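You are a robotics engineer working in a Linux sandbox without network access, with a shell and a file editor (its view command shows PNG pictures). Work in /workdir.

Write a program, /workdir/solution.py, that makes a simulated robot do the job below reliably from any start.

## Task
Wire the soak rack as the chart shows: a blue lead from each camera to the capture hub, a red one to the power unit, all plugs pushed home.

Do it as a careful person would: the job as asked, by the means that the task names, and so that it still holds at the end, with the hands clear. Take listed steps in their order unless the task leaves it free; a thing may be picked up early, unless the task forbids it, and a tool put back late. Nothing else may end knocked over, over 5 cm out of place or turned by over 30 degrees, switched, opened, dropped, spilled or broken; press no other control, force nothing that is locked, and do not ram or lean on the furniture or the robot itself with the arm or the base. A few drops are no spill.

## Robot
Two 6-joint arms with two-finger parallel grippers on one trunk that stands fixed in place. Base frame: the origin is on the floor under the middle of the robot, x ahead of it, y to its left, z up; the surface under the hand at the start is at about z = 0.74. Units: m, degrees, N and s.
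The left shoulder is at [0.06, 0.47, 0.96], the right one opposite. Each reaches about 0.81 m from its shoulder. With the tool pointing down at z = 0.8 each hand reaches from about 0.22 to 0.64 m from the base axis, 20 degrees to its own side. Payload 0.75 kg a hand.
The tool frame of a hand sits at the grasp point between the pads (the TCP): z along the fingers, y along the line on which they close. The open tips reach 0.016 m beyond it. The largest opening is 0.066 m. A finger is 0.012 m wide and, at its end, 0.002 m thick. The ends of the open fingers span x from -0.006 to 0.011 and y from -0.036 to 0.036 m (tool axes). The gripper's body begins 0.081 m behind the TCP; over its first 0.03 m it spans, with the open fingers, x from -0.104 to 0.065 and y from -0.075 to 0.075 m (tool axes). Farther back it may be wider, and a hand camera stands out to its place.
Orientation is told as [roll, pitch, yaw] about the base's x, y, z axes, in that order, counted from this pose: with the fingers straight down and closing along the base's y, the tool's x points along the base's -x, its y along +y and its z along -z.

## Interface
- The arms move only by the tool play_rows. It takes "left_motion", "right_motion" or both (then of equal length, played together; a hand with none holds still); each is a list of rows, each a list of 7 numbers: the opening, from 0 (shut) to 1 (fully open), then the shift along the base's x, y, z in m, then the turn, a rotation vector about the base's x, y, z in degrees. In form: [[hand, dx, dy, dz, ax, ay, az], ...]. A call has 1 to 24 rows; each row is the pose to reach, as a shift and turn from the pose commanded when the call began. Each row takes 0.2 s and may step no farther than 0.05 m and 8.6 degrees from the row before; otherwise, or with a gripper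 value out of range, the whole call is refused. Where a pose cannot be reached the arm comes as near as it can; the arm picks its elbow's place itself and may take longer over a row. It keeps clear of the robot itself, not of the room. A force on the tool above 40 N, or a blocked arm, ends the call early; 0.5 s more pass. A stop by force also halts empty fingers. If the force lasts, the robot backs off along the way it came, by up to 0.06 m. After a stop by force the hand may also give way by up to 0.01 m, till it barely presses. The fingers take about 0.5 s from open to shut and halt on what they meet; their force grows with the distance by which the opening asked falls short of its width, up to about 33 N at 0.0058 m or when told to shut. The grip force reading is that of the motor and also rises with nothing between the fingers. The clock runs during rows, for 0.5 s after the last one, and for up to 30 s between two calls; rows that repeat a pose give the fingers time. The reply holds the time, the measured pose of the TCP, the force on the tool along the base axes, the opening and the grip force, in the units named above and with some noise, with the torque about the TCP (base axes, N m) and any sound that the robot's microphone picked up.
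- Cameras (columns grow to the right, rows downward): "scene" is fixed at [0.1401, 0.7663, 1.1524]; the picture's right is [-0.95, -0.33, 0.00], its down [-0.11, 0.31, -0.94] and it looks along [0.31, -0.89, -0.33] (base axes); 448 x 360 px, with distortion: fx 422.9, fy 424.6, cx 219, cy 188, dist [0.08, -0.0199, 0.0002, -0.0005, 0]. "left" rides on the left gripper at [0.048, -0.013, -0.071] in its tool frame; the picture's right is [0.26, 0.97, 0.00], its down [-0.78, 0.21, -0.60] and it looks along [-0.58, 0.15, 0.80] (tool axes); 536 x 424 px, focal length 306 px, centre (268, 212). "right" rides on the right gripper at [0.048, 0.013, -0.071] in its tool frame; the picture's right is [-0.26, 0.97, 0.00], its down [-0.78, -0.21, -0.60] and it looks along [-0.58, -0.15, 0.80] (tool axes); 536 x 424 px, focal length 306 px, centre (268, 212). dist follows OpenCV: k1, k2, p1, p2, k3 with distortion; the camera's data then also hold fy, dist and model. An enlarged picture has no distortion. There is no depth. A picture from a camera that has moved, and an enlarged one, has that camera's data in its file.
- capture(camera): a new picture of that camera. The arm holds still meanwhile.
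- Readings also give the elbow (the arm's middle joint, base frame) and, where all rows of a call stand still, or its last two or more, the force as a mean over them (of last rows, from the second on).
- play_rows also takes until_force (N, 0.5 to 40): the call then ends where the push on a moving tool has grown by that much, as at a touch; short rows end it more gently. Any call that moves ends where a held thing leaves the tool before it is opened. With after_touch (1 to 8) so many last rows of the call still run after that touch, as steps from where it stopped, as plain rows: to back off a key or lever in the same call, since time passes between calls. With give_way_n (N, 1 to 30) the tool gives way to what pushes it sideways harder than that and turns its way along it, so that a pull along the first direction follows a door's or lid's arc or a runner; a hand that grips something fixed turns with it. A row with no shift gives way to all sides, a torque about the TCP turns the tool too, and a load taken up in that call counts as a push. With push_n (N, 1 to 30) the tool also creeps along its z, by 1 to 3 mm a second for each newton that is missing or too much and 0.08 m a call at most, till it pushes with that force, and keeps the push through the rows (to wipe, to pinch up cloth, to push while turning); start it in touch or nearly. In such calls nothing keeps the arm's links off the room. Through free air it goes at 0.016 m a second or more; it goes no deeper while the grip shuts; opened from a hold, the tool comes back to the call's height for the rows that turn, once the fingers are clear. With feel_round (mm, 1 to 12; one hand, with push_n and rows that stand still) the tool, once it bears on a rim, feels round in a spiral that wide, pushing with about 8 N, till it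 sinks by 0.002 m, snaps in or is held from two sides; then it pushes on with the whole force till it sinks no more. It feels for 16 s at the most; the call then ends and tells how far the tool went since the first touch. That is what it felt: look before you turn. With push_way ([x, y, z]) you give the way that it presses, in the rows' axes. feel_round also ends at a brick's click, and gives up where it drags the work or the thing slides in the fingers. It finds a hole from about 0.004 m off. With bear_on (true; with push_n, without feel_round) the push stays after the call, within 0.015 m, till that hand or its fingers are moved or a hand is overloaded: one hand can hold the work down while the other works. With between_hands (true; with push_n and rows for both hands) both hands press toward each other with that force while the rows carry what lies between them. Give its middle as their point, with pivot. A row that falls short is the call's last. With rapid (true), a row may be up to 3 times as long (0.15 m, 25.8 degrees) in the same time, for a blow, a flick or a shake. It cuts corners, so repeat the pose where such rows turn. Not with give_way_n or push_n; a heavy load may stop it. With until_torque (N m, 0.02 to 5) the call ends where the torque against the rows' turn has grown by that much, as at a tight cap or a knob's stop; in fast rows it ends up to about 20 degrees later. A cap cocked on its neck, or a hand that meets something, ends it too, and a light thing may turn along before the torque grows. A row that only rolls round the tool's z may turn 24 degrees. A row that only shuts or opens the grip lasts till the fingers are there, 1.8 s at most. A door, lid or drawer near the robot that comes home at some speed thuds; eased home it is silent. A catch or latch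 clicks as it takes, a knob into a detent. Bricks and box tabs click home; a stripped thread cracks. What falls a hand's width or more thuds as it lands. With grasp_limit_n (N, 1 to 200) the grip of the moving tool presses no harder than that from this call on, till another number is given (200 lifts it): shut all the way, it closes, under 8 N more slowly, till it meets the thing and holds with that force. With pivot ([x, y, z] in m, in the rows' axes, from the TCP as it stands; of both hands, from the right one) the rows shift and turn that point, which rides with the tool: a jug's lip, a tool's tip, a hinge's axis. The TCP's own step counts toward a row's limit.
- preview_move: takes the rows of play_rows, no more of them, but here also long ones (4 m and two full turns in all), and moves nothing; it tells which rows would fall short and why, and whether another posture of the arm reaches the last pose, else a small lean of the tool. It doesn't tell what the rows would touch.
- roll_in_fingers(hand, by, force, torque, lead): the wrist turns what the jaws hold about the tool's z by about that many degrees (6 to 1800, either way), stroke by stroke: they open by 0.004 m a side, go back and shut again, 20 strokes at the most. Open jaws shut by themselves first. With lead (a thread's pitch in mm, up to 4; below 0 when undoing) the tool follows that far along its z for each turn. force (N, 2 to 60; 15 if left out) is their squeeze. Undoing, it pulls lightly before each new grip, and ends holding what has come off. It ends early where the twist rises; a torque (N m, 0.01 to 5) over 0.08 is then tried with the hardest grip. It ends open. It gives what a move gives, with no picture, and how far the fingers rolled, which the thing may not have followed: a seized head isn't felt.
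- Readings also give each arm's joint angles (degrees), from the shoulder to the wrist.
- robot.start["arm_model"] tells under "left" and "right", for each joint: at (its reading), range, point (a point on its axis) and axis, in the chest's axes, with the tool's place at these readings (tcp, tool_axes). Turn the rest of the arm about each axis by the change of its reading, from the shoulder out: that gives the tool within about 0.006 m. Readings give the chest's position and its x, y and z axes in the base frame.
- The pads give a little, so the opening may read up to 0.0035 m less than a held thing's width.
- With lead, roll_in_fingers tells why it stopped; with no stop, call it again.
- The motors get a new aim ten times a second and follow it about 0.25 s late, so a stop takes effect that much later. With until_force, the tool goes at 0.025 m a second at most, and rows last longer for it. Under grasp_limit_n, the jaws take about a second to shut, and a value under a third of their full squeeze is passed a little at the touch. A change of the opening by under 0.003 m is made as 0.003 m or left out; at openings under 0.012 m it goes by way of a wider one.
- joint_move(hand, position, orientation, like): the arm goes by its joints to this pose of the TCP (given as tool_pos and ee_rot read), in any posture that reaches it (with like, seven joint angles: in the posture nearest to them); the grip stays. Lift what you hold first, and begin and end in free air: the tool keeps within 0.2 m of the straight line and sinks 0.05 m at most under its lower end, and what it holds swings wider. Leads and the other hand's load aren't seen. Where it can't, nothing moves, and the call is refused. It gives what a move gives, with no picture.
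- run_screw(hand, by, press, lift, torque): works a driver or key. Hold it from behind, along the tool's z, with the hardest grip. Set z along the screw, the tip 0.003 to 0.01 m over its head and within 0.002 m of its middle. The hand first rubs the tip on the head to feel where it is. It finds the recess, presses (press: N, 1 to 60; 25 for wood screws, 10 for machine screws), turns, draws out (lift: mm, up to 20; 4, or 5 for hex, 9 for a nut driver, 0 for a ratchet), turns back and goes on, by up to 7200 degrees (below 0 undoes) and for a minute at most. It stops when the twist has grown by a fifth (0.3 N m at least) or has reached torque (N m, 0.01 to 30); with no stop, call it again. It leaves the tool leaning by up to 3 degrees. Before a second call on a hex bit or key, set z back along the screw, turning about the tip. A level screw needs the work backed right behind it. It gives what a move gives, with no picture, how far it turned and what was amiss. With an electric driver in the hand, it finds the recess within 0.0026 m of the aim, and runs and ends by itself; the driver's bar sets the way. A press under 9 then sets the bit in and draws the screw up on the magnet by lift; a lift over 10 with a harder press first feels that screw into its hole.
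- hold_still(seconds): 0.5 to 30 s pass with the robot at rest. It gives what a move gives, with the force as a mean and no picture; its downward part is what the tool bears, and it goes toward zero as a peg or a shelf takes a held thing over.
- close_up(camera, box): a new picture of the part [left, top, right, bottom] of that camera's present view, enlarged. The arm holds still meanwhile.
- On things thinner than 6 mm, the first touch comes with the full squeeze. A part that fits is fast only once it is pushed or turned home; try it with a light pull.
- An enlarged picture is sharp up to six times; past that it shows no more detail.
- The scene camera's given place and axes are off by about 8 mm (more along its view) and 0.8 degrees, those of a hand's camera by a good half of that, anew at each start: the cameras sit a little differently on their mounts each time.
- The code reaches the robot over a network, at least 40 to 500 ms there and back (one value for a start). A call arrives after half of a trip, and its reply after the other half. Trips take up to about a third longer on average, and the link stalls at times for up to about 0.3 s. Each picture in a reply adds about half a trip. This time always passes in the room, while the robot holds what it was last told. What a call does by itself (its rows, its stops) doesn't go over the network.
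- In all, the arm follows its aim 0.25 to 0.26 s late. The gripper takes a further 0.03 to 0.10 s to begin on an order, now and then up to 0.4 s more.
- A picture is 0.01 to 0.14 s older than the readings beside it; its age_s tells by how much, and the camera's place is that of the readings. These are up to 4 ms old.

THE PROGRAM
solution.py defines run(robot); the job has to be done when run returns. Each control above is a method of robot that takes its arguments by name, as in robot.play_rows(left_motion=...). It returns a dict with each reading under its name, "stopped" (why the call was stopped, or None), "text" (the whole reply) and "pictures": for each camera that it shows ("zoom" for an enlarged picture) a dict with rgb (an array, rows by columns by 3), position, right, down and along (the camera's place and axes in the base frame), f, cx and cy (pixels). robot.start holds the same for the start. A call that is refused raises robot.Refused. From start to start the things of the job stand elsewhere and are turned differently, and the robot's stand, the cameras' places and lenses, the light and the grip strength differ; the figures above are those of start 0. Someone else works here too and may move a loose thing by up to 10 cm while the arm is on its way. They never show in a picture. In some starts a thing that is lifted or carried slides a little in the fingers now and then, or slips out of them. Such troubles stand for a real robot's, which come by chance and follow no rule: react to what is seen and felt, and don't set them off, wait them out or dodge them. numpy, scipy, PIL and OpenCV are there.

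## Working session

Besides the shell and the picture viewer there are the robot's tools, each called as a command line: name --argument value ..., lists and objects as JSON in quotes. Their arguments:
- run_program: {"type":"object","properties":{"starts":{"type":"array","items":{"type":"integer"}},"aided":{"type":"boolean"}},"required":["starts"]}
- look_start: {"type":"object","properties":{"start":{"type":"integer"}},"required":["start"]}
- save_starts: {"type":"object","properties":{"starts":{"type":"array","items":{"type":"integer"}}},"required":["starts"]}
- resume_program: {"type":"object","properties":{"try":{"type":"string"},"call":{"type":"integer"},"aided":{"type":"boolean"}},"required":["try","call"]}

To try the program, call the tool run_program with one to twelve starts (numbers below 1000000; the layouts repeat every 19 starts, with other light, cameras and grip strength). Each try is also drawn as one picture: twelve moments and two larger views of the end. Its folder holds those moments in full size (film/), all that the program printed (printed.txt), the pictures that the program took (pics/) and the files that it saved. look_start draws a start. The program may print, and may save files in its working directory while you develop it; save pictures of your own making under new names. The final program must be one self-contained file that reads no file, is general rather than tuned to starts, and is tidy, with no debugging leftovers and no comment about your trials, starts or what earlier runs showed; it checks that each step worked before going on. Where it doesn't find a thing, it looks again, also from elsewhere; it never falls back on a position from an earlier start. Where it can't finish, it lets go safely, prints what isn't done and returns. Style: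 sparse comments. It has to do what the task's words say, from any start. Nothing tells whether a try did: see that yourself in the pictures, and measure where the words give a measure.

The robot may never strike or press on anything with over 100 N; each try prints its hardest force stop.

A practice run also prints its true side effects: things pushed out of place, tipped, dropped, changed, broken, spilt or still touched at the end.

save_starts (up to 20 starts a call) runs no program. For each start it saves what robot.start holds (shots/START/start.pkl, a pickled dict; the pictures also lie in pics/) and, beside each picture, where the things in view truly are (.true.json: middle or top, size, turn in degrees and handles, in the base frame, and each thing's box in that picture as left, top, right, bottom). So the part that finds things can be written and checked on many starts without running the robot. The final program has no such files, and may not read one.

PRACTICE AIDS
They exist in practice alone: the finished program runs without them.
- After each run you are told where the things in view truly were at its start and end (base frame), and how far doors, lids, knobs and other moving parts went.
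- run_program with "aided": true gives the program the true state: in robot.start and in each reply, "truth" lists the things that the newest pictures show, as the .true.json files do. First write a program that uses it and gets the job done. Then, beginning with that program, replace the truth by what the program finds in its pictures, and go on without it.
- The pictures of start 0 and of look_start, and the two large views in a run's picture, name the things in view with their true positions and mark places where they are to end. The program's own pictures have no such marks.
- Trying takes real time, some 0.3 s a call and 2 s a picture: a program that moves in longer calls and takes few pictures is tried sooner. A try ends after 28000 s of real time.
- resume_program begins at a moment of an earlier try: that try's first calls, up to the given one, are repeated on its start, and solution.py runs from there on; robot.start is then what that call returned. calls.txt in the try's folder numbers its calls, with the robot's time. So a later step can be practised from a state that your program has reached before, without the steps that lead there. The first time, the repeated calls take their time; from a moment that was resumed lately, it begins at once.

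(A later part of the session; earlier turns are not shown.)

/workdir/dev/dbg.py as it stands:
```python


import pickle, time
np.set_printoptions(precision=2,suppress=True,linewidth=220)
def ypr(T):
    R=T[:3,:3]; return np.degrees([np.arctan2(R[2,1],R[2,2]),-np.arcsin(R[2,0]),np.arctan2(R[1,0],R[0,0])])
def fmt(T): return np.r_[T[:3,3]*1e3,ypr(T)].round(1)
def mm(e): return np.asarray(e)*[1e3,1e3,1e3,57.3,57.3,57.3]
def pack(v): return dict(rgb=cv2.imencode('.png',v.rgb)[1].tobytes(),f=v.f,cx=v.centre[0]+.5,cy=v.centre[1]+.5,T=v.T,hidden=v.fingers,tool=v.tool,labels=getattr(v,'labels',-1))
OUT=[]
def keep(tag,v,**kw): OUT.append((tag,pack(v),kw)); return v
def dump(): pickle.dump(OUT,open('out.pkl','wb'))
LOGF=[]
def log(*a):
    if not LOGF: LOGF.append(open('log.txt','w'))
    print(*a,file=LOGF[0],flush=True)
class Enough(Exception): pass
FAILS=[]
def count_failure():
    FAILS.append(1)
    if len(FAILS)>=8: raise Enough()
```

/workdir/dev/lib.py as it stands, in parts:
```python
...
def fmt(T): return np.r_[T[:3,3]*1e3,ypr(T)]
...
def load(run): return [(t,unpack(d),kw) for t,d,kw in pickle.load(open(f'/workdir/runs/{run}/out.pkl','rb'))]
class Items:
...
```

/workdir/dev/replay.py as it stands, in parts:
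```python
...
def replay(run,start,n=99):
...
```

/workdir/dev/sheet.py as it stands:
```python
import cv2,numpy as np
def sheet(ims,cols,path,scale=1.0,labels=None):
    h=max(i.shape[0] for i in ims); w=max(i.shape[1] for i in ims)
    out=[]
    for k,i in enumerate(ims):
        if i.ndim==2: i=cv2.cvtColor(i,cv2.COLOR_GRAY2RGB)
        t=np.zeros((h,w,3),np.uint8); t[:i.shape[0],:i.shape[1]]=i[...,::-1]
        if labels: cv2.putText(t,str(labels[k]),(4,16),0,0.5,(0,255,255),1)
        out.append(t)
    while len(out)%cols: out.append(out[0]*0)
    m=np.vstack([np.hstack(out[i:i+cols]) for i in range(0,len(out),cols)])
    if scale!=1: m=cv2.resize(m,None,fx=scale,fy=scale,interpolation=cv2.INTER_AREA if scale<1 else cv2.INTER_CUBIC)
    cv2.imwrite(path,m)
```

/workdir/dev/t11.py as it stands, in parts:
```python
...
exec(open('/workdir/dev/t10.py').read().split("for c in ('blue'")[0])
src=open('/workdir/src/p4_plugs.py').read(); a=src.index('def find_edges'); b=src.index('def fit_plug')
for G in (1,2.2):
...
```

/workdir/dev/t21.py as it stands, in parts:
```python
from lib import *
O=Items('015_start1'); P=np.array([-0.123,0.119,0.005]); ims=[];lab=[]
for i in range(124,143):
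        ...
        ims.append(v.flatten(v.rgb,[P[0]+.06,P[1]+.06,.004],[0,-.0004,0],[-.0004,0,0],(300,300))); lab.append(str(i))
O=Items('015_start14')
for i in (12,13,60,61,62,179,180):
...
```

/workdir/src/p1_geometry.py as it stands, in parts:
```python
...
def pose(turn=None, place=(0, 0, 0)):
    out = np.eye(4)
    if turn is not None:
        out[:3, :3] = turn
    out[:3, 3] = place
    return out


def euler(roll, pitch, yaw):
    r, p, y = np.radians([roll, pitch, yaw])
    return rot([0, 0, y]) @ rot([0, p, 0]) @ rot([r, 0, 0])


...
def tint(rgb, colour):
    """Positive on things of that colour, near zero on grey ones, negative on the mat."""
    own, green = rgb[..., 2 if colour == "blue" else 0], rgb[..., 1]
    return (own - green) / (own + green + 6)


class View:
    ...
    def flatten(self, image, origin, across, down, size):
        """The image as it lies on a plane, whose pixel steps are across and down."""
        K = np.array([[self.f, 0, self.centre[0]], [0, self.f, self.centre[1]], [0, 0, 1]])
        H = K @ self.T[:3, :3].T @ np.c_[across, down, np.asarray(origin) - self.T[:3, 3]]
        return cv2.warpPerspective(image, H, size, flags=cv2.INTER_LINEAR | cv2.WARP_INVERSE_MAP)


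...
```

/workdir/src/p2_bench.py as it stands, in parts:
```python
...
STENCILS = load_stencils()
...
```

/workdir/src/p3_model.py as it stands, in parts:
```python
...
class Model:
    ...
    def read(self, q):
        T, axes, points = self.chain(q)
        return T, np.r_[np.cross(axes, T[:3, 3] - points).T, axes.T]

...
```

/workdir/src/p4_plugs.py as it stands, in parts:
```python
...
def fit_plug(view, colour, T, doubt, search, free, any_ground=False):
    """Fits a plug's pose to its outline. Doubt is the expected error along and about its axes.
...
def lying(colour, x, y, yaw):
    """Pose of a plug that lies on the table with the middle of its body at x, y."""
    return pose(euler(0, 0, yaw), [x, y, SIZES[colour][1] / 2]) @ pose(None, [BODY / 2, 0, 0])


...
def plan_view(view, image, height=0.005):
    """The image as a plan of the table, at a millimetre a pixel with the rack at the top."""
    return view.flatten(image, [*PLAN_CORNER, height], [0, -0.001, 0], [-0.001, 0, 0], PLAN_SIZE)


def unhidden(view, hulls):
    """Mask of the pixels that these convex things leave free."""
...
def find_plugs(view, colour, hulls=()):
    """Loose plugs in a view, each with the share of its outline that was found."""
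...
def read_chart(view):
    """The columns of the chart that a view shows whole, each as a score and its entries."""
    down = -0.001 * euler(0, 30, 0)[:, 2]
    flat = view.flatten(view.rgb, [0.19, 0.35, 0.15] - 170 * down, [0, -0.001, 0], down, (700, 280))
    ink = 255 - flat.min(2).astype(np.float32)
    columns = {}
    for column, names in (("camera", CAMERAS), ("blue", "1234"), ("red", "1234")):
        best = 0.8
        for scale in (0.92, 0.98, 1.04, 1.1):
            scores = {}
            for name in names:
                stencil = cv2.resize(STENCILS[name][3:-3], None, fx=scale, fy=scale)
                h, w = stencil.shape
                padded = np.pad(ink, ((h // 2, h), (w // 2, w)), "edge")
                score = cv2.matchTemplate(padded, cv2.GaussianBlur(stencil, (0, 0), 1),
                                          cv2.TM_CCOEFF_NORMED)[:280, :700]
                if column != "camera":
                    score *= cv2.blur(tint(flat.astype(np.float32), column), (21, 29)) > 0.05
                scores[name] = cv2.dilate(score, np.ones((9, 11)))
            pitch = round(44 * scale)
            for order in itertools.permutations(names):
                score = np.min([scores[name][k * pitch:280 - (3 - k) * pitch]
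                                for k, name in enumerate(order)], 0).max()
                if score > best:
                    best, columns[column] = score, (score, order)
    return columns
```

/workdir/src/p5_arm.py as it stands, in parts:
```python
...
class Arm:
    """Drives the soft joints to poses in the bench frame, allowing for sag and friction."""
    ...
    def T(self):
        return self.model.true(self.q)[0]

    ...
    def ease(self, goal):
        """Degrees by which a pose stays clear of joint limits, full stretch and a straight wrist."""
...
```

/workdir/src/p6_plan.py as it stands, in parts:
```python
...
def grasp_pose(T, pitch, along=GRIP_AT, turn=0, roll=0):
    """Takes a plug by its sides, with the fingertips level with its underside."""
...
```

View /workdir/v/a.png

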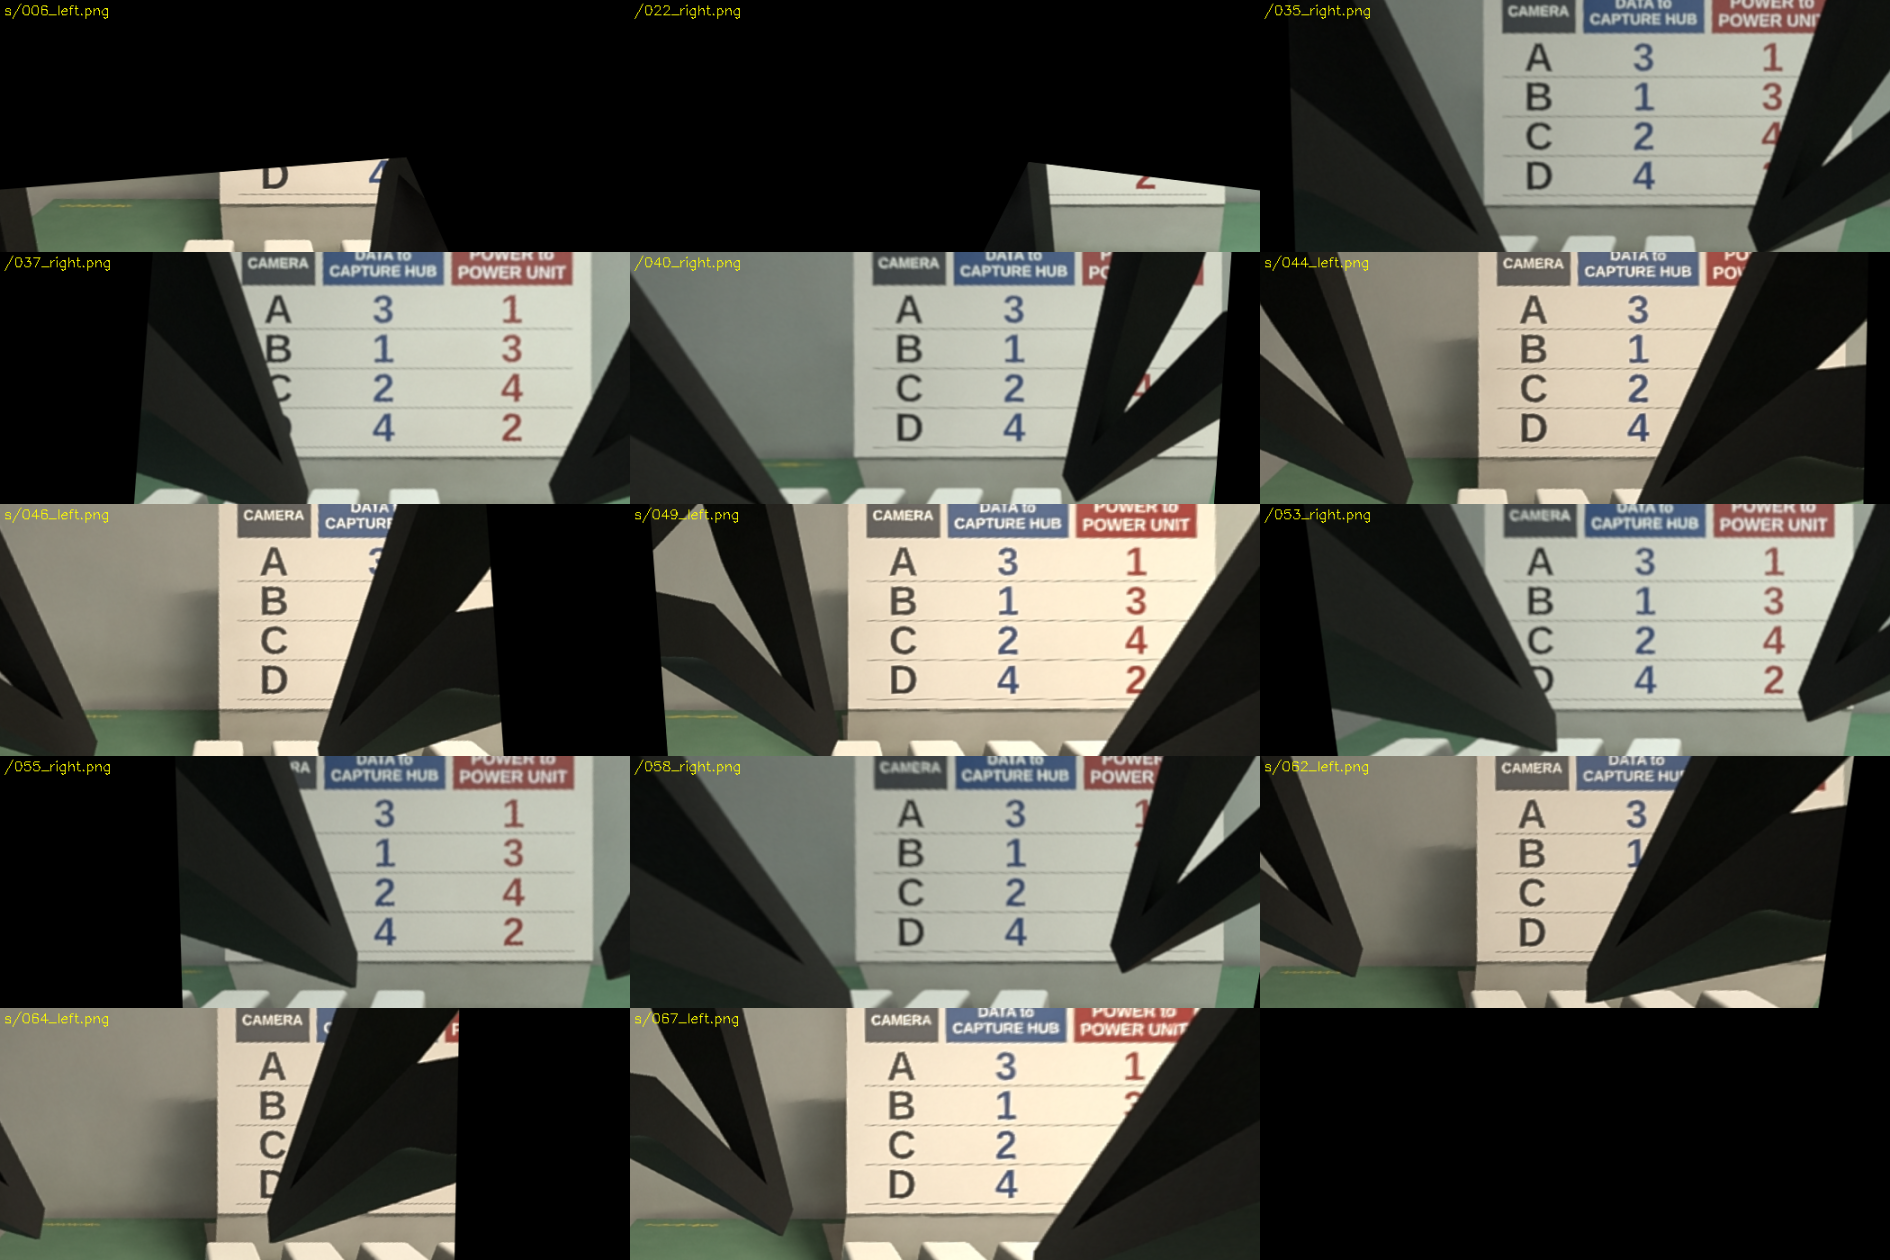

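```bash
cd /workdir && python - <<'E'
s=open('src/p4_plugs.py').read()
s=s.replace("""    ink = 255 - flat.min(2).astype(np.float32)
    columns = {}
""","""    ink = 255 - flat.min(2).astype(np.float32)
    paper = cv2.dilate(cv2.blur(flat, (3, 3)), np.ones((25, 25))).astype(np.float32)
    balanced = 200 * (flat + np.float32(20)) / (paper + 20)
    columns = {}
""")
s=s.replace("cv2.blur(tint(flat.astype(np.float32), column), (21, 29)) > 0.05","cv2.blur(tint(balanced, column), (21, 29)) > 0.035")
open('src/p4_plugs.py','w').write(s)
E
cat > dev/t30.py <<'E'
from replay import *
for run,st in (('015_start2',2),('015_start1',1),('015_start14',14),('015_start17',17),('010_start4',4),('013_start0',0)):
  for f,v in replay(run,st,22):
    if v.T[2,3]>0.24 and v.labels>14:
        down = -0.001 * euler(0, 30, 0)[:, 2]
        flat=v.flatten(v.rgb, [0.19, 0.35, 0.15] - 170 * down, [0, -0.001, 0], down, (700, 280))
        paper = cv2.dilate(cv2.blur(flat, (3, 3)), np.ones((25, 25))).astype(np.float32)
        balanced = 200 * (flat + np.float32(20)) / (paper + 20)
        r=read_chart(v)
        print(run,f[-13:],{k:(round(float(a),2),''.join(b)) for k,(a,b) in r.items()})
        ink=255-flat.min(2).astype(np.float32); 
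        for n in '13':
            sc=cv2.matchTemplate(ink,cv2.GaussianBlur(STENCILS[n][3:-3],(0,0),1),cv2.TM_CCOEFF_NORMED)
            for _ in range(2):
                y,x=np.unravel_index(sc.argmax(),sc.shape)
                if sc[y,x]>0.8: print('     ',n,[round(float(cv2.blur(tint(balanced,c),(21,29))[y+20,x+18]),3) for c in('blue','red')],end='')
                sc[max(0,y-20):y+20,max(0,x-20):x+20]=0
        print()
E
python dev/t30.py
```

```text
015_start2 035_right.png {'camera': (0.93, 'ABCD'), 'blue': (0.96, '3124')}
      1 [-0.001, 0.066]      1 [0.045, -0.022]      3 [0.049, -0.021]      3 [-0.003, 0.081]
015_start2 037_right.png {'blue': (0.96, '3124'), 'red': (0.98, '1342')}
      1 [-0.001, 0.062]      1 [0.046, -0.021]      3 [-0.004, 0.076]      3 [0.049, -0.022]
015_start2 040_right.png {'camera': (0.95, 'ABCD'), 'blue': (0.95, '3124')}
      1 [0.044, -0.023]      3 [0.052, -0.022]
015_start2 /044_left.png {'camera': (0.92, 'ABCD'), 'blue': (0.92, '3124')}
      1 [0.039, -0.016]      3 [0.04, -0.017]
015_start2 /046_left.png {'camera': (0.94, 'ABCD')}

015_start2 /049_left.png {'camera': (0.92, 'ABCD'), 'blue': (0.88, '3124')}
      1 [-0.01, 0.099]      1 [0.034, -0.009]      3 [-0.013, 0.12]      3 [0.039, -0.01]
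015_start2 053_right.png {'blue': (0.96, '3124'), 'red': (0.97, '1342')}
      1 [-0.002, 0.061]      1 [0.042, -0.021]      3 [-0.003, 0.077]      3 [0.043, -0.019]
015_start2 055_right.png {'blue': (0.95, '3124'), 'red': (0.97, '1342')}
      1 [-0.002, 0.058]      1 [0.045, -0.02]      3 [-0.002, 0.071]      3 [0.047, -0.021]
015_start1 022_right.png {}

015_start1 034_right.png {'camera': (0.92, 'ABCD'), 'blue': (0.94, '3124'), 'red': (0.95, '1342')}
      1 [-0.002, 0.079]      1 [0.056, -0.033]      3 [-0.0, 0.113]      3 [0.067, -0.044]
015_start1 042_right.png {}

015_start14 035_right.png {'blue': (0.97, '3124'), 'red': (0.97, '1342')}
      1 [0.001, 0.07]      1 [0.053, -0.023]      3 [0.056, -0.023]      3 [0.002, 0.081]
015_start14 038_right.png {'red': (0.97, '1342')}
      1 [0.002, 0.068]      3 [0.001, 0.078]
015_start14 040_right.png {'camera': (0.93, 'ABCD'), 'blue': (0.97, '3124'), 'red': (0.97, '1342')}
      1 [0.001, 0.072]      1 [0.048, -0.022]      3 [0.048, -0.021]      3 [0.0, 0.081]
015_start17 022_right.png {}

015_start17 034_right.png {'blue': (0.95, '3124'), 'red': (0.96, '1342')}
      1 [-0.006, 0.093]      1 [0.067, -0.035]      3 [-0.008, 0.115]      3 [0.081, -0.04]
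015_start17 037_right.png {'blue': (0.94, '3124'), 'red': (0.95, '1342')}
      1 [-0.005, 0.089]      1 [0.066, -0.033]      3 [-0.008, 0.115]      3 [0.077, -0.037]
015_start17 039_right.png {'camera': (0.92, 'ABCD'), 'blue': (0.95, '3124')}
      1 [0.068, -0.032]      3 [0.078, -0.037]
015_start17 047_right.png {}

010_start4 /039_left.png {}

010_start4 /050_left.png {'camera': (0.92, 'ABCD'), 'blue': (0.96, '3124')}
      1 [0.065, -0.035]      3 [0.075, -0.043]
013_start0 023_right.png {}

013_start0 038_right.png {'blue': (0.96, '3124'), 'red': (0.97, '1342')}
      1 [-0.0, 0.075]      1 [0.049, -0.027]      3 [-0.001, 0.09]      3 [0.058, -0.028]
013_start0 040_right.png {'red': (0.97, '1342')}
      1 [-0.0, 0.071]      3 [-0.0, 0.095]
013_start0 043_right.png {'camera': (0.93, 'ABCD'), 'blue': (0.96, '3124'), 'red': (0.97, '1342')}
      1 [-0.001, 0.075]      1 [0.047, -0.023]      3 [-0.003, 0.097]      3 [0.054, -0.026]
```

```bash
cd /workdir && sed -i 's/(21, 29)) > 0.035/(21, 29)) > 0.02/' src/p4_plugs.py && cat dev/t21.py | head -40; cat dev/t20.py | head -50; grep -E "==|FAIL|pop|STOP|relay" runs/015_start14/log.txt | cut -c1-170
```

```text
from lib import *
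O=Items('015_start1'); P=np.array([-0.123,0.119,0.005]); ims=[];lab=[]
for i in range(124,143):
    t,v,kw=O[i]; px=v.project(P)
    if (px>10).all() and (px<v.size-10).all():
        f=find_plugs(v,'blue'); print(i,t,[(fmt(T).round().tolist(),round(s,2)) for T,s in f if norm(middle(T)-P)<0.05])
        ims.append(v.flatten(v.rgb,[P[0]+.06,P[1]+.06,.004],[0,-.0004,0],[-.0004,0,0],(300,300))); lab.append(str(i))
O=Items('015_start14')
for i in (12,13,60,61,62,179,180):
    t,v,kw=O[i]; im=v.rgb.copy()
    if kw.get('T') is not None: draw(v,kw['colour'],kw['T'],im)
    ims.append(cv2.resize(im[::-1,::-1],(380,300))); lab.append(f'14:{i} {t}')
ims=[np.pad(im,((0,0),(0,380-im.shape[1]),(0,0))) for im in ims]
sheet(ims,5,'/workdir/v/a.png',1,lab)
from lib import *
import json
tiles=[]
rng=np.random.default_rng(0)
def layout(s):
    d=[t for t in json.load(open(f'/workdir/shots/{s}/pics/000_scene.true.json'))['things'] if t['name']=='data plug']
    P=np.array([[t['centre'][0],t['centre'][1],t['yaw']+90] for t in d]); P[:,0]-=0.525; P[:,1]-=P[:,1].mean()-0.195
    return P
for s in range(19):
    B=layout(s); R=layout((s+7)%19)*[1,-1,-1]
    plugs=[Plug('blue',lying('blue',*p)) for p in B]+[Plug('red',lying('red',*p)) for p in R]
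    leads=[(plugs[i],plugs[i+1]) for i in range(0,16,2)]
    im=np.full((170,480,3),255,np.uint8)
    def px(p): return (int(240-p[1]*480),int((-p[0])*480))
    def show(th,g):
        for p in plugs:
            col=(g,g,255) if p.colour=='blue' else (255,g,g)
            cv2.line(im,px(apply(p.T,[0,0,0])),px(apply(p.T,[-.028,0,0])),col,th); cv2.line(im,px(apply(p.T,[0,0,0])),px(apply(p.T,[-.19,0,0])),col,1)
    show(5,190); done=[]; t=time.time()
    while True:
        lead,moves=plan_tidying(leads,done)
        if not lead: break
        done.append(lead); a=px(middle(lead[0].T)/2+middle(lead[1].T)/2)
        for p,T in moves: p.T=T
        cv2.arrowedLine(im,a,px(middle(lead[0].T)/2+middle(lead[1].T)/2),(0,0,0),1); cv2.putText(im,str(len(done)),a,0,0.5,(0,120,0),1)
    show(5,0); tiles.append(im); print(s,len(done),round(time.time()-t,1))
sheet(tiles,4,'/workdir/v/a.png',1,[str(s) for s in range(19)])
== tidy blue plug [-26.8 346.7   4.5   1.5   0.    1.7] [-170.  373.    5.    0.   -0.    0.] t 101.2 pic 9
== tidy blue plug [-25.  298.8   4.7  -0.7   0.6   1.9] [-170.  327.    5.    0.   -0.    0.] t 134.8 pic 12
  FAILED it was not found
== tidy blue plug [-72.8  96.9   4.6  -1.9   0.5   4.9] [-170.  103.    5.    0.   -0.    0.] t 222.6 pic 32
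== tidy blue plug [-68.1  49.1   4.1  -0.5   1.2   5. ] [-170.   57.    5.    0.   -0.    0.] t 258.2 pic 35
== tidy red plug [-45.3 -76.5   5.5   0.    1.3 -18.4] [-170.  -33.    6.    0.   -0.    0.] t 289.4 pic 39
== tidy red plug [-30.5 -30.6   5.4   0.1  -0.2 -18.8] [-170.   13.    6.    0.   -0.    0.] t 316.7 pic 42
== tidy red plug [ -94.5 -274.2    5.6    0.4    0.2  -25.7] [-170. -253.    6.    0.   -0.    0.] t 350.0 pic 46
== tidy red plug [ -73.  -230.7    5.3    0.1   -0.3  -26.3] [-170. -207.    6.    0.   -0.    0.] t 377.4 pic 49
== tidy red plug [ -52.4 -307.3    5.5   -0.3    0.7    9.3] [-170. -317.    6.    0.   -0.    0.] t 410.2 pic 53
== tidy red plug [ -45.  -354.7    5.2   -0.2    0.1    9. ] [-170. -363.    6.    0.   -0.    0.] t 442.9 pic 56
== tidy blue plug [-169.9  374.3    4.4    2.4   -0.6    2.4] [-170.  373.    5.    0.   -0.    0.] t 475.0 pic 60
== tidy blue plug [-18.8 297.7   5.   -2.   -0.5   0.3] [-170.  327.    5.    0.   -0.    0.] t 480.8 pic 62
== tidy blue plug [-132.   281.6    4.2   -2.4    0.3   23.4] [-170.  283.    5.    0.   -0.    0.] t 516.9 pic 66
== tidy blue plug [-100.1  244.2    3.7   -5.4    0.1   29.6] [-170.  237.    5.    0.   -0.    0.] t 545.7 pic 69
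== tidy blue plug [-91.2 177.8   4.1  -6.4  -0.1  -5.4] [-170.  193.    5.    0.   -0.    0.] t 578.8 pic 73
== tidy blue plug [-101.4  130.3    3.7   -7.5    0.1   -3.7] [-170.  147.    5.    0.   -0.    0.] t 607.1 pic 76
== tidy red plug [-138.9  -96.6    5.4   -0.2    0.4    6.9] [-170. -123.    6.    0.   -0.    0.] t 639.8 pic 80
== tidy red plug [-144.7  -54.5    5.2    0.4    0.     2.9] [-170.  -77.    6.    0.   -0.    0.] t 670.9 pic 83
== blue plug for hub port 4 [-168.9  107.4    4.3    0.2    0.7   18.7] t 733.7 pic 96
== blue plug for camera D [-169.1   61.     4.    -4.7   -0.     4.7] t 826.4 pic 103
== blue plug for hub port 2 [-169.2  192.3    4.8   -0.2    0.1    2.1] t 884.0 pic 108
== blue plug for camera C [-169.5  146.3    3.9   -6.2   -0.2    1.2] t 938.9 pic 113
  relay left -20 0 [-151.  120.    5.    0.   -0.    0.]
== blue plug for camera C [-151.  120.    5.    0.   -0.    0.] t 997.9 pic 116
== red plug for camera A [-164.1    7.9    5.6   -0.     0.8  -15.3] t 1075.3 pic 122
== red plug for power unit port 1 [-166.7  -36.     5.2   -0.6    0.   -14.8] t 1123.0 pic 127
== red plug for camera B [-169.9  -76.1    5.3    0.1   -0.2   -1. ] t 1175.5 pic 132
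== red plug for power unit port 3 [-170.4 -121.2    5.2   -0.4    0.1    0.9] t 1225.7 pic 137
== blue plug for hub port 1 [-168.7  381.9    4.5    0.8    0.5   30.5] t 1280.9 pic 142
== blue plug for camera B [-166.9  335.5    4.3   -3.     0.9   22.8] t 1350.9 pic 148
  relay left -20 0 [-182.3  173.9    5.     0.    -0.    25. ]
== blue plug for camera B [-182.3  173.9    5.     0.    -0.    25. ] t 1413.2 pic 151
== red plug for power unit port 4 [-167.7 -262.2    5.5   -0.2    1.1  -29.9] t 1514.4 pic 158
== red plug for camera C [-163.7 -212.4    5.4    0.5    0.   -22.4] t 1566.8 pic 163
== blue plug for hub port 3 [-169.4  290.9    4.2    0.4    1.1   38.4] t 1619.1 pic 168
== blue plug for camera A [-156.4  251.9    4.3   -1.8   -0.7   20.3] t 1712.2 pic 175
  relay left -20 180 [-178.8  250.1    5.     0.    -0.   -85. ]
== blue plug for camera A [-178.8  250.1    5.     0.    -0.   -85. ] t 1758.7 pic 178
  relay left -20 180 [-193.8  250.1    5.     0.    -0.   -85. ]
  FAILED it is no longer where it was
== blue plug for camera A [-193.9  249.1    5.5   -2.8   -0.6 -137.6] t 1778.8 pic 181
  relay left -20 180 [-193.8  250.1    5.     0.    -0.   -85. ]
  FAILED it is no longer where it was
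== blue plug for camera A [-193.9  249.1    4.9   -4.3    0.7 -137.4] t 1795.9 pic 184
  relay left -20 180 [-193.8  250.1    5.     0.    -0.   -85. ]
  FAILED it is no longer where it was
== red plug for power unit port 2 [-168.6 -356.2    5.8   -0.2   -0.3   19.6] t 1813.0 pic 187
== red plug for camera D [-170.7 -303.8    5.4    0.5    0.3   31.2] t 1867.5 pic 192
  relay right -20 180 [-193.8 -313.9    6.     0.    -0.   -85. ]
== red plug for camera D [-193.8 -313.9    6.     0.    -0.   -85. ] t 1905.5 pic 195
  relay right -20 180 [-193.8 -325.9    6.     0.    -0.   -85. ]
== red plug for camera D [-193.8 -325.9    6.     0.    -0.   -85. ] t 1952.1 pic 198
  relay right -20 180 [-193.8 -337.9    6.     0.    -0.   -85. ]
== red plug for camera D [-193.8 -337.9    6.     0.    -0.   -85. ] t 1998.5 pic 201
  relay right -20 180 [-193.8 -349.9    6.     0.    -0.   -85. ]
== blue plug for camera A [-193.8  249.1    5.    -4.5    0.8 -137.3] t 2087.8 pic 218
  relay left -20 180 [-193.8  250.1    5.     0.    -0.   -85. ]
  FAILED it is no longer where it was
== blue plug for camera A [-193.7  249.     4.7   -3.1    0.9 -137.3] t 2103.5 pic 221
  relay left -20 180 [-193.8  250.1    5.     0.    -0.   -85. ]
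  FAILED it is no longer where it was
== blue plug for camera A [-193.9  249.     4.9   -3.8    0.7 -137.3] t 2120.6 pic 224
  relay left -20 180 [-193.8  250.1    5.     0.    -0.   -85. ]
  FAILED it is no longer where it was
== blue plug for camera A [-193.9  249.     5.    -4.4    0.7 -137.3] t 2137.7 pic 227
  relay left -20 180 [-193.8  250.1    5.     0.    -0.   -85. ]
  FAILED it is no longer where it was
== red plug for camera D [-193.8 -349.9    6.     0.    -0.   -85. ] t 2154.8 pic 230
  relay right -20 180 [-193.8 -361.9    6.     0.    -0.   -85. ]
== red plug for camera D [-193.8 -361.9    6.     0.    -0.   -85. ] t 2200.2 pic 233
  relay right -20 180 [-193.8 -373.9    6.     0.    -0.   -85. ]
== red plug for camera D [-193.8 -373.9    6.     0.    -0.   -85. ] t 2245.6 pic 236
  relay right -20 180 [-163.8 -373.9    6.     0.    -0.   -85. ]
== red plug for camera D [-163.8 -373.9    6.     0.    -0.   -85. ] t 2293.1 pic 239
== blue plug for camera A [-193.9  249.     4.9   -3.8    0.7 -137.3] t 2396.3 pic 260
  relay left -20 180 [-193.8  250.1    5.     0.    -0.   -85. ]
  FAILED it is no longer where it was
```

```bash
cd /workdir && cat > dev/t31.py <<'E'
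from lib import *
O=Items('015_start14'); ims=[];lab=[]
for i in (12,62):
    t,v,kw=O[i]
    free=unhidden(v,v.fingers)
    plan = plan_view(v, np.clip(tint(v.smooth, 'blue') / 0.16, 0, 1) * free)
    ims.append(cv2.resize((plan[:160,180:400]*255).astype(np.uint8),None,fx=2.5,fy=2.5)); lab.append(str(i))
    ims.append(v.rgb[::-1,::-1].copy()); lab.append(t)
    print([(fmt(T).round().tolist(),round(s,2)) for T,s in find_plugs(v,'blue')])
    T,s=fit_plug(v,'blue',lying('blue',-0.034,0.298,0),[0.006, 0.004, 0.001, 0.05, 0.05, 0.2], 0.005, free); print(fmt(T),s)
sheet(ims,2,'/workdir/v/a.png',1,lab)
st=pickle.load(open('shots/0/start.pkl','rb'))
class R: start=st
for side in('left','right'):
    a=Arm(R,side); a.model.bench=pose(None,[-0.53,0,-0.74]); print(side,np.degrees(a.model.limits).round().tolist(),np.degrees(a.rest).round())
a=Arm(R,'left'); a.model.bench=pose(None,[-0.53,0,-0.74])
for y in (0.35,0.2,0.05,-0.03):
  for pitch in (0,-22):
    print(y,pitch,[int(a.ease(grasp_pose(lying('blue',-0.18,y,h),pitch))) for h in range(-180,181,20)])
E
python dev/t31.py
```

```text
[]
[-17.7 298.3   4.9  -0.1  -0.    1.1] 0.48360655737704916
[([-22.0, 298.0, 4.0, 0.0, -0.0, 2.0], np.float64(0.69))]
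[-22.2 298.4   4.4   0.1  -0.    1.6] 0.6850393700787402
left [[-175.0, 175.0], [-104.0, 70.0], [2.0, 178.0], [-175.0, 175.0], [-105.0, 126.0], [-175.0, 175.0]] [51. 13. 85. -0. 83. 51.]
right [[-175.0, 175.0], [-104.0, 70.0], [2.0, 178.0], [-175.0, 175.0], [-105.0, 126.0], [-175.0, 175.0]] [41.  9. 80. -0. 92. 41.]
0.35 0 [17, 29, 29, 29, 29, 29, 29, 30, 30, 30, 29, 29, 29, 29, 29, 29, 12, -90, 17]
0.35 -22 [7, 18, 28, 36, 25, 15, 5, -1, -4, 0, 7, 17, 28, 36, 26, 15, 4, -90, 7]
0.2 0 [38, 39, 39, 39, 39, 39, 38, 38, 38, 39, 39, 39, 39, 39, 32, 12, -90, -90, 38]
0.2 -22 [23, 32, 35, 34, 23, 14, 7, 6, 9, 16, 26, 37, 34, 31, 19, 6, -90, -90, 23]
0.05 0 [23, 23, 23, 22, 22, 22, 22, 22, 22, 22, 22, 23, 23, 23, 19, -90, -90, -90, 23]
0.05 -22 [12, 17, 21, 26, 29, 24, 21, 22, 27, 27, 23, 19, 14, 9, 5, -90, -90, -90, 12]
-0.03 0 [8, 8, 7, 7, 7, 7, 7, 7, 7, 7, 8, 8, 8, 8, 8, -90, -90, -90, 8]
-0.03 -22 [-90, -90, 9, 15, 19, 22, 23, 22, 19, 15, 9, -90, -90, -90, -90, -90, -90, -90, -90]
```

View /workdir/v/a.png

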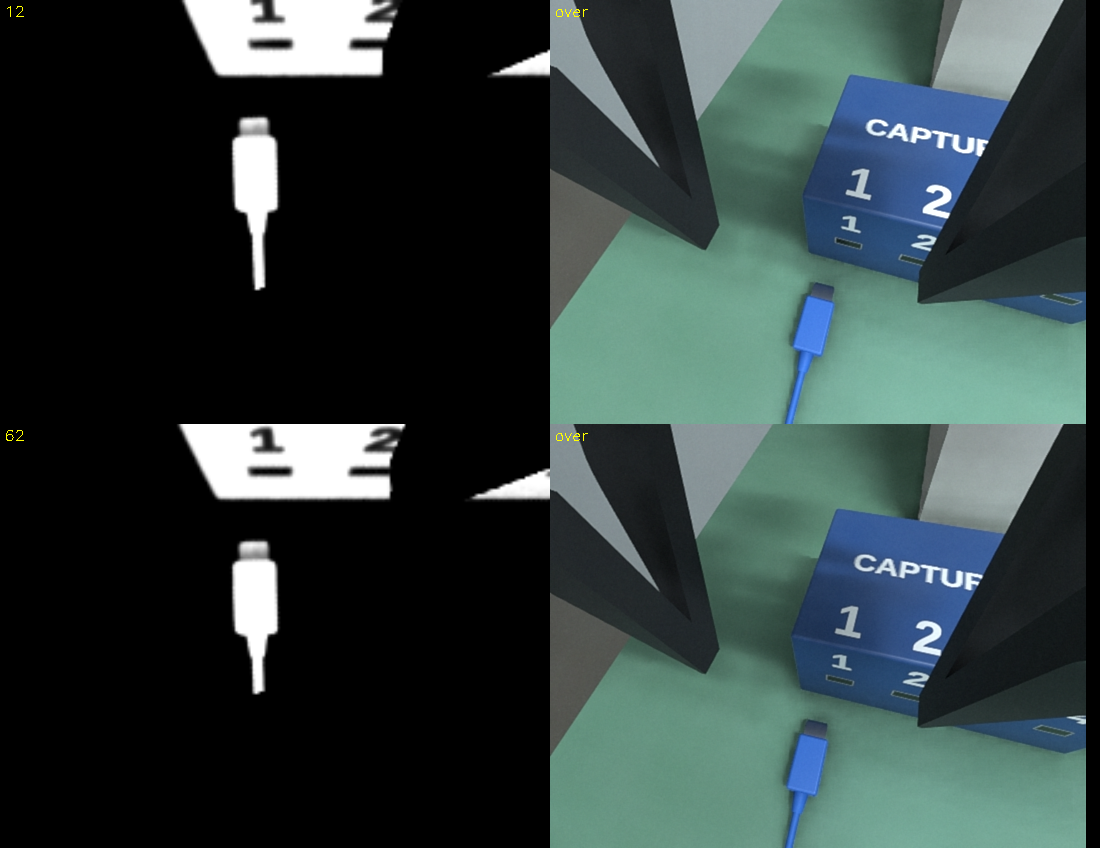

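```bash
cd /workdir && cat dev/mates.py; python dev/mates.py 015_start1 015_start14 015_start17 2>&1 | cut -c1-200; grep -E "==|FAIL|pop|STOP|relay" runs/015_start17/log.txt | grep -v tidy | cut -c1-150
```

```text
import sys,re,numpy as np
np.set_printoptions(precision=0,suppress=True,linewidth=200)
def arr(l): return np.array(re.search(r'\[([^\]]*)\]',l).group(1).split(),float)
for run in sys.argv[1:]:
    L=open(f'/workdir/runs/{run}/log.txt').read().splitlines()
    sock={re.match(r'(.*?) \[',l).group(1):float(l.split()[-1])*1e3 for l in L if re.match(r'(blue|red) plug for',l)}
    names=list(sock); 
    for a,b in zip(names[::2],names[1::2]):
        ia=[i for i,l in enumerate(L) if l.startswith('== '+a)]; ib=[i for i,l in enumerate(L) if l.startswith('== '+b)]
        if not ia or not ib: continue
        A=arr(L[ia[0]]); B=arr(L[ib[0]]); C=next((arr(l) for l in L[ib[0]:ib[0]+12] if l.startswith('  close')),B*np.nan)
        print(run[4:],a[:4],'first',A[[0,1,5]],'->',sock[a],'| mate',B[[0,1,5]],'->',C[[0,1,2,3,5]],'socket',sock[b])
start1 blue first [-163.   77.   12.] -> 189.0 | mate [-169.   28.    5.] -> [-166.   12.    4.    0.  -60.] socket -88.0
start1 red  first [-168.  -18.    0.] -> 88.0 | mate [-169.  -63.    3.] -> [-170.  -80.    6.   -1.  -57.] socket -189.0
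start1 blue first [-169.  163.   -8.] -> 257.0 | mate [-163.  114.  -12.] -> [-163.  114.    3.    1.  -14.] socket -18.0
start1 red  first [-167. -158.  -11.] -> -257.0 | mate [-170. -110.  -10.] -> [-173.  -86.    6.    0.   56.] socket 18.0
start1 blue first [-169.  257.   13.] -> 291.0 | mate [-170.  192.   -2.] -> [nan nan nan nan nan] socket 52.0
start1 red  first [-167. -276.   23.] -> -291.0 | mate [-169. -224.   34.] -> [-169. -223.    6.    2.   32.] socket -52.0
start1 blue first [-168.  347.   23.] -> 223.0 | mate [-168.  300.   12.] -> [-188.  321.    4.   -1.   90.] socket 122.0
start1 red  first [ -14. -401.   14.] -> -223.0 | mate [ -25. -354.   14.] -> [ -29. -362.    5.   -1.  -36.] socket -122.0
start14 blue first [-169.  107.   19.] -> 189.0 | mate [-169.   61.    5.] -> [-165.   46.    4.    1.  -56.] socket -88.0
start14 blue first [-169.  192.    2.] -> 257.0 | mate [-170.  146.    1.] -> [-163.  141.    4.    0.  -52.] socket -18.0
start14 red  first [-164.    8.  -15.] -> 88.0 | mate [-167.  -36.  -15.] -> [-166.  -39.    6.    1.  -29.] socket -189.0
start14 red  first [-170.  -76.   -1.] -> 18.0 | mate [-170. -121.    1.] -> [-172. -140.    5.   -0.  -57.] socket -257.0
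start14 blue first [-169.  382.   30.] -> 291.0 | mate [-167.  336.   23.] -> [-165.  341.    4.    0.   55.] socket 52.0
start14 red  first [-168. -262.  -30.] -> -291.0 | mate [-164. -212.  -22.] -> [-157. -184.    6.   -2.   47.] socket -52.0
start14 blue first [-169.  291.   38.] -> 223.0 | mate [-156.  252.   20.] -> [-156.  271.    5.   -0.  117.] socket 122.0
start14 red  first [-169. -356.   20.] -> -223.0 | mate [-171. -304.   31.] -> [-187. -315.    4.    3. -110.] socket -122.0
start17 blue first [-166.   24.   -8.] -> -88.0 | mate [-169.   74.   -3.] -> [-165.   86.    4.   -0.   57.] socket 189.0
start17 red  first [-170.  -20.   -5.] -> 88.0 | mate [-166.  -69.  -14.] -> [-168.  -78.    5.   -4.  -49.] socket -189.0
start17 blue first [-169.  128.    6.] -> 52.0 | mate [-169.  174.    0.] -> [-168.  188.    4.   -2.   51.] socket 291.0
start17 red  first [-167. -160.  -16.] -> -257.0 | mate [-169. -110.  -10.] -> [-166.  -90.    5.    8.   58.] socket 18.0
start17 blue first [-170.  324.  -47.] -> 257.0 | mate [-160.  373.  -29.] -> [-145.  393.    5.    1.   48.] socket -18.0
start17 red  first [-161. -369.   32.] -> -291.0 | mate [-171. -321.   43.] -> [-171. -320.    5.   -4.   40.] socket -52.0
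start17 blue first [-170.  276.   34.] -> 223.0 | mate [-169.  226.   21.] -> [-167.  226.    4.    0.   29.] socket 122.0
start17 red  first [-168. -262.    1.] -> -223.0 | mate [-169. -219.   -7.] -> [-167. -202.    6.   -2.   19.] socket -122.0
== blue plug for camera D [-166.5   24.3    4.9    0.2   -0.6   -8.4] t 617.8 pic 74
== blue plug for hub port 4 [-169.3   73.8    4.4    2.8    0.2   -3.1] t 678.0 pic 79
== red plug for camera A [-170.3  -19.9    5.7    0.2    0.    -4.7] t 734.7 pic 84
== red plug for power unit port 1 [-166.3  -69.1    4.9   -0.3    0.1  -13.6] t 783.7 pic 89
== blue plug for camera B [-169.   128.5    4.4   -0.2    0.7    6.2] t 840.9 pic 94
== blue plug for hub port 1 [-169.4  174.4    4.4    0.4   -0.4    0.3] t 889.9 pic 99
== red plug for power unit port 3 [-167.2 -159.8    5.8   -0.     0.1  -16.1] t 938.4 pic 104
== red plug for camera B [-169.  -110.4    5.4    0.1    0.   -10.4] t 985.5 pic 109
== blue plug for hub port 2 [-169.6  324.2    4.5    1.8    0.4  -47.1] t 1045.2 pic 115
== blue plug for camera C [-159.7  373.4    4.1    2.7   -0.1  -29.2] t 1099.4 pic 120
  relay left -20 0 [-182.3   77.9    5.     0.    -0.    25. ]
== blue plug for camera C [-182.3   77.9    5.     0.    -0.    25. ] t 1168.3 pic 123
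== red plug for power unit port 4 [-161.1 -369.4    5.8    0.     0.1   31.6] t 1226.7 pic 128
== red plug for camera C [-170.6 -321.4    5.6   -0.2    0.1   43. ] t 1277.9 pic 133
== blue plug for hub port 3 [-169.7  275.6    4.2    0.5    1.2   34.1] t 1330.5 pic 138
== blue plug for camera A [-169.4  225.6    4.8   -0.1    1.    21.3] t 1384.4 pic 143
== red plug for power unit port 2 [-168.5 -262.5    5.8    0.    -0.4    0.7] t 1452.6 pic 149
== red plug for camera D [-168.8 -218.9    5.6   -0.2   -0.1   -7. ] t 1502.8 pic 154
```

```bash
cd /workdir && grep -n "moved" runs/015_start14/log.txt | cut -c1-170 | head -30; echo; grep -E "==|FAIL|pop|STOP|relay|moved|close" runs/015_start1/log.txt | sed -n '/== blue plug for hub port 1/,$p' | cut -c1-170 | head -70
```

```text
10:  moved blue plug [-25.4 298.    4.6  -4.1  -0.9   1.5] [-18.8 297.7   5.   -2.   -0.5   0.3] 0.72
11:  moved blue plug [-132.2  282.3    4.8    0.     0.5   23.5] [-100.7  245.5    4.9   -0.1    0.1   31.4] 1.0
32:  moved red plug [-170.   13.    6.    0.   -0.    0.] [-165.6    8.7    5.6   -0.2   -0.2   -9.8] 1.0
43:  moved red plug [-170. -253.    6.    0.   -0.    0.] [-168.  -262.1    5.4   -0.2   -0.2  -30. ] 1.0
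44:  moved red plug [-170. -207.    6.    0.   -0.    0.] [-163.7 -212.4    5.6   -0.3   -0.3  -22. ] 1.0
55:  moved red plug [-170. -363.    6.    0.   -0.    0.] [-168.4 -355.9    5.5   -0.4    0.1   19.6] 1.0
56:  moved red plug [-170. -317.    6.    0.   -0.    0.] [-170.7 -304.2    5.7    0.2    0.3   30.7] 1.0
58:  moved blue plug [-100.4  245.8    4.4    0.6    1.2   31.1] [-132.2  282.2    4.9   -0.     0.3   23.3] 0.93
65:  moved blue plug [-170.   374.4    5.     1.8   -1.5    2.5] [-168.9  381.8    4.4    3.1   -0.9   30.3] 1.0
66:  moved blue plug [-170.  327.    5.    0.   -0.    0.] [-166.9  335.9    4.3    0.5   -0.2   22.7] 1.0
73:  moved blue plug [-170.  283.    5.    0.   -0.    0.] [-167.7  288.4    3.8   -0.3    0.3   15.1] 1.0
88:  moved blue plug [-165.9  239.8    4.7   -1.    -0.3    2.1] [-158.2  249.4    4.4    0.3   -0.3   13.8] 1.0
157:  moved blue plug for camera D [-169.1   61.     4.    -4.7   -0.     4.7] [-164.8   46.5    4.     2.9   -0.3  -55.8] 1.0
196:  moved blue plug for camera C [-169.5  146.3    3.9   -6.2   -0.2    1.2] [-162.5  140.5    3.8    2.7   -0.1  -51.7] 1.0
204:  moved blue plug for camera C [-151.  120.    5.    0.   -0.    0.] [-148.6  114.2    3.7   -0.3    0.5  -22.6] 1.0
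293:  moved red plug for power unit port 3 [-170.4 -121.2    5.2   -0.4    0.1    0.9] [-171.9 -139.8    5.2    0.     0.2  -57.4] 1.0
350:  moved blue plug for camera B [-182.3  173.9    5.     0.    -0.    25. ] [-186.   188.3    4.6   -2.8   -0.2   50.5] 0.99
412:  moved red plug for camera C [-163.7 -212.4    5.4    0.5    0.   -22.4] [-157.2 -184.2    5.6   -0.2   -0.6   46.4] 1.0
432:  moved blue plug for hub port 3 [-169.4  290.9    4.2    0.4    1.1   38.4] [-171.4  281.6    4.3    1.5   -1.3   37.1] 1.0
474:  moved blue plug for camera A [-156.4  251.9    4.3   -1.8   -0.7   20.3] [-156.2  271.2    4.2   -1.4   -0.2  116.4] 1.0
482:  moved blue plug for camera A [-178.8  250.1    5.     0.    -0.   -85. ] [-194.   248.9    4.8    1.     0.1 -137.6] 1.0
523:  moved red plug for camera D [-170.7 -303.8    5.4    0.5    0.3   31.2] [-187.1 -315.4    5.2    0.6    0.1 -110.4] 1.0
538:  moved red plug for camera D [-193.8 -325.9    6.     0.    -0.   -85. ] [-200.3 -326.1    5.2   -0.1   -0.  -109.3] 1.0
546:  moved red plug for camera D [-193.8 -337.9    6.     0.    -0.   -85. ] [-200.7 -338.5    5.2   -0.1    0.1 -107.9] 1.0

== blue plug for hub port 1 [-168.7  256.7    4.3    0.6    0.9   13.1] t 1104.3 pic 119
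  close [-168.5  256.4    3.7    0.2    0.9   11.2] 0.98
== blue plug for camera B [-169.5  191.7    4.4   -0.2   -0.4   -1.8] t 1152.0 pic 124
  moved blue plug for camera A [-168.1  300.8    4.     1.2    0.2   11.9] [-168.1  294.1    5.2    0.3    0.4    1.1] 0.54
  moved blue plug for camera A [-168.1  294.1    5.2    0.3    0.4    1.1] [-168.3  300.2    4.8    0.1   -0.6   12.5] 0.81
  moved blue plug for camera A [-168.3  300.2    4.8    0.1   -0.6   12.5] [-167.9  294.1    5.     0.1    0.7    1.3] 0.53
  moved blue plug for camera A [-167.8  294.8    5.     0.6    0.8    2.2] [-168.   300.9    4.2   -0.3    1.    12.3] 0.57
  FAILED it was not found
== blue plug for camera B [-169.5  191.7    4.4   -0.2   -0.4   -1.8] t 1228.9 pic 143
  moved blue plug for camera A [-168.   300.9    4.2   -0.3    1.    12.3] [-168.   294.     5.1    0.2    0.5    1. ] 0.55
  moved blue plug for camera A [-168.   294.     5.1    0.2    0.5    1. ] [-168.3  300.1    4.8    0.2   -0.6   12.4] 0.8
  moved blue plug for camera A [-168.3  300.1    4.8    0.2   -0.6   12.4] [-168.2  294.     5.1    0.2    0.5    1.1] 0.52
  FAILED it was not found
== blue plug for camera B [-169.5  191.7    4.4   -0.2   -0.4   -1.8] t 1304.6 pic 162
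  moved blue plug for camera A [-168.1  294.2    5.1    0.2    0.7    1.2] [-168.4  300.2    4.8    0.2   -0.8   12.2] 0.81
  FAILED it was not found
== blue plug for camera B [-169.5  191.7    4.4   -0.2   -0.4   -1.8] t 1380.4 pic 181
  moved blue plug for camera A [-168.   300.9    4.2   -0.2    1.    12.2] [-167.9  294.8    5.1    0.6    0.7    2.2] 0.68
  FAILED it was not found
== red plug for power unit port 4 [-167.2 -276.5    5.7    0.1    0.1   23.3] t 1456.3 pic 200
  close [-167.2 -276.5    5.3   -0.4   -0.6   23.3] 0.98
== red plug for camera C [-168.7 -224.1    5.3    0.3    0.4   34.3] t 1507.9 pic 205
  close [-169.3 -223.     5.5    1.6   -0.7   31.9] 1.0
== blue plug for hub port 3 [-167.5  346.6    4.5   -0.3    0.8   22.8] t 1555.0 pic 210
  close [-167.5  346.4    3.8    0.5    0.7   22.6] 0.99
== blue plug for camera A [-168.1  299.9    4.2   -4.3   -0.5   12.2] t 1604.0 pic 215
  moved blue plug for camera A [-168.1  299.9    4.2   -4.3   -0.5   12.2] [-188.4  320.7    4.2   -2.8   -0.4   90. ] 0.91
  close [-188.4  320.6    4.4   -1.     1.7   89.8] 0.95
== red plug for power unit port 2 [ -13.5 -401.4    5.7   -0.1    0.2   14.1] t 1677.4 pic 222
  close [ -13.6 -400.9    5.4    1.6   -0.5   14.2] 0.98
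== red plug for camera D [ -25.4 -354.     5.4   -0.6    0.1   14.3] t 1730.5 pic 227
  moved red plug for camera D [ -25.4 -354.     5.4   -0.6    0.1   14.3] [ -28.8 -362.2    5.4    0.    -0.2  -36.1] 1.0
  close [ -28.8 -362.3    4.9   -0.9   -0.6  -36.3] 0.98
== blue plug for camera B [-169.5  191.7    4.4   -0.2   -0.4   -1.8] t 1816.7 pic 247
  moved blue plug for camera B [-169.5  191.7    4.4   -0.2   -0.4   -1.8] [-110.9  111.5    4.9    0.4   -0.   -33.4] 0.71
  close [-114.3  112.7   13.    63.5    4.8  -32.6] 0.72
  FAILED the fingers closed to 0 mm
== blue plug for camera B [-117.8  109.5    5.     0.    -0.   -34.1] t 1876.9 pic 259
  moved blue plug for camera B [-117.8  109.5    5.     0.    -0.   -34.1] [-111.   112.     4.5    3.5    0.1  -44.6] 0.84
  close [-111.6  112.3    4.3    2.     2.   -44.8] 0.83
  FAILED it did not go into its socket
       ['heard: pop']
== blue plug for camera B [-46. 120.   5.   0.  -0.   0.] t 2066.7 pic 284
  moved blue plug for camera B [-46. 120.   5.   0.  -0.   0.] [-52.1 115.6   5.4  -1.8  -0.6 -19. ] 0.75
  close [-52.5 116.   10.6  33.2  -4.3 -18.4] 0.75
== blue plug for camera A [  0.4 122.2  32.    0.8   0.1  -0.1] t 2198.7 pic 294
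  close [ -2.4 119.5  34.5  91.4   1.1  -5.4] 0.08
  moved blue plug for camera A [-21.  122.2   5.    0.   -0.    0. ] [ -9.3 115.5   4.7   0.6   0.4 -14.4] 1.0
  close [ -9.8 114.7   4.    2.6   3.4 -15.8] 1.0
```

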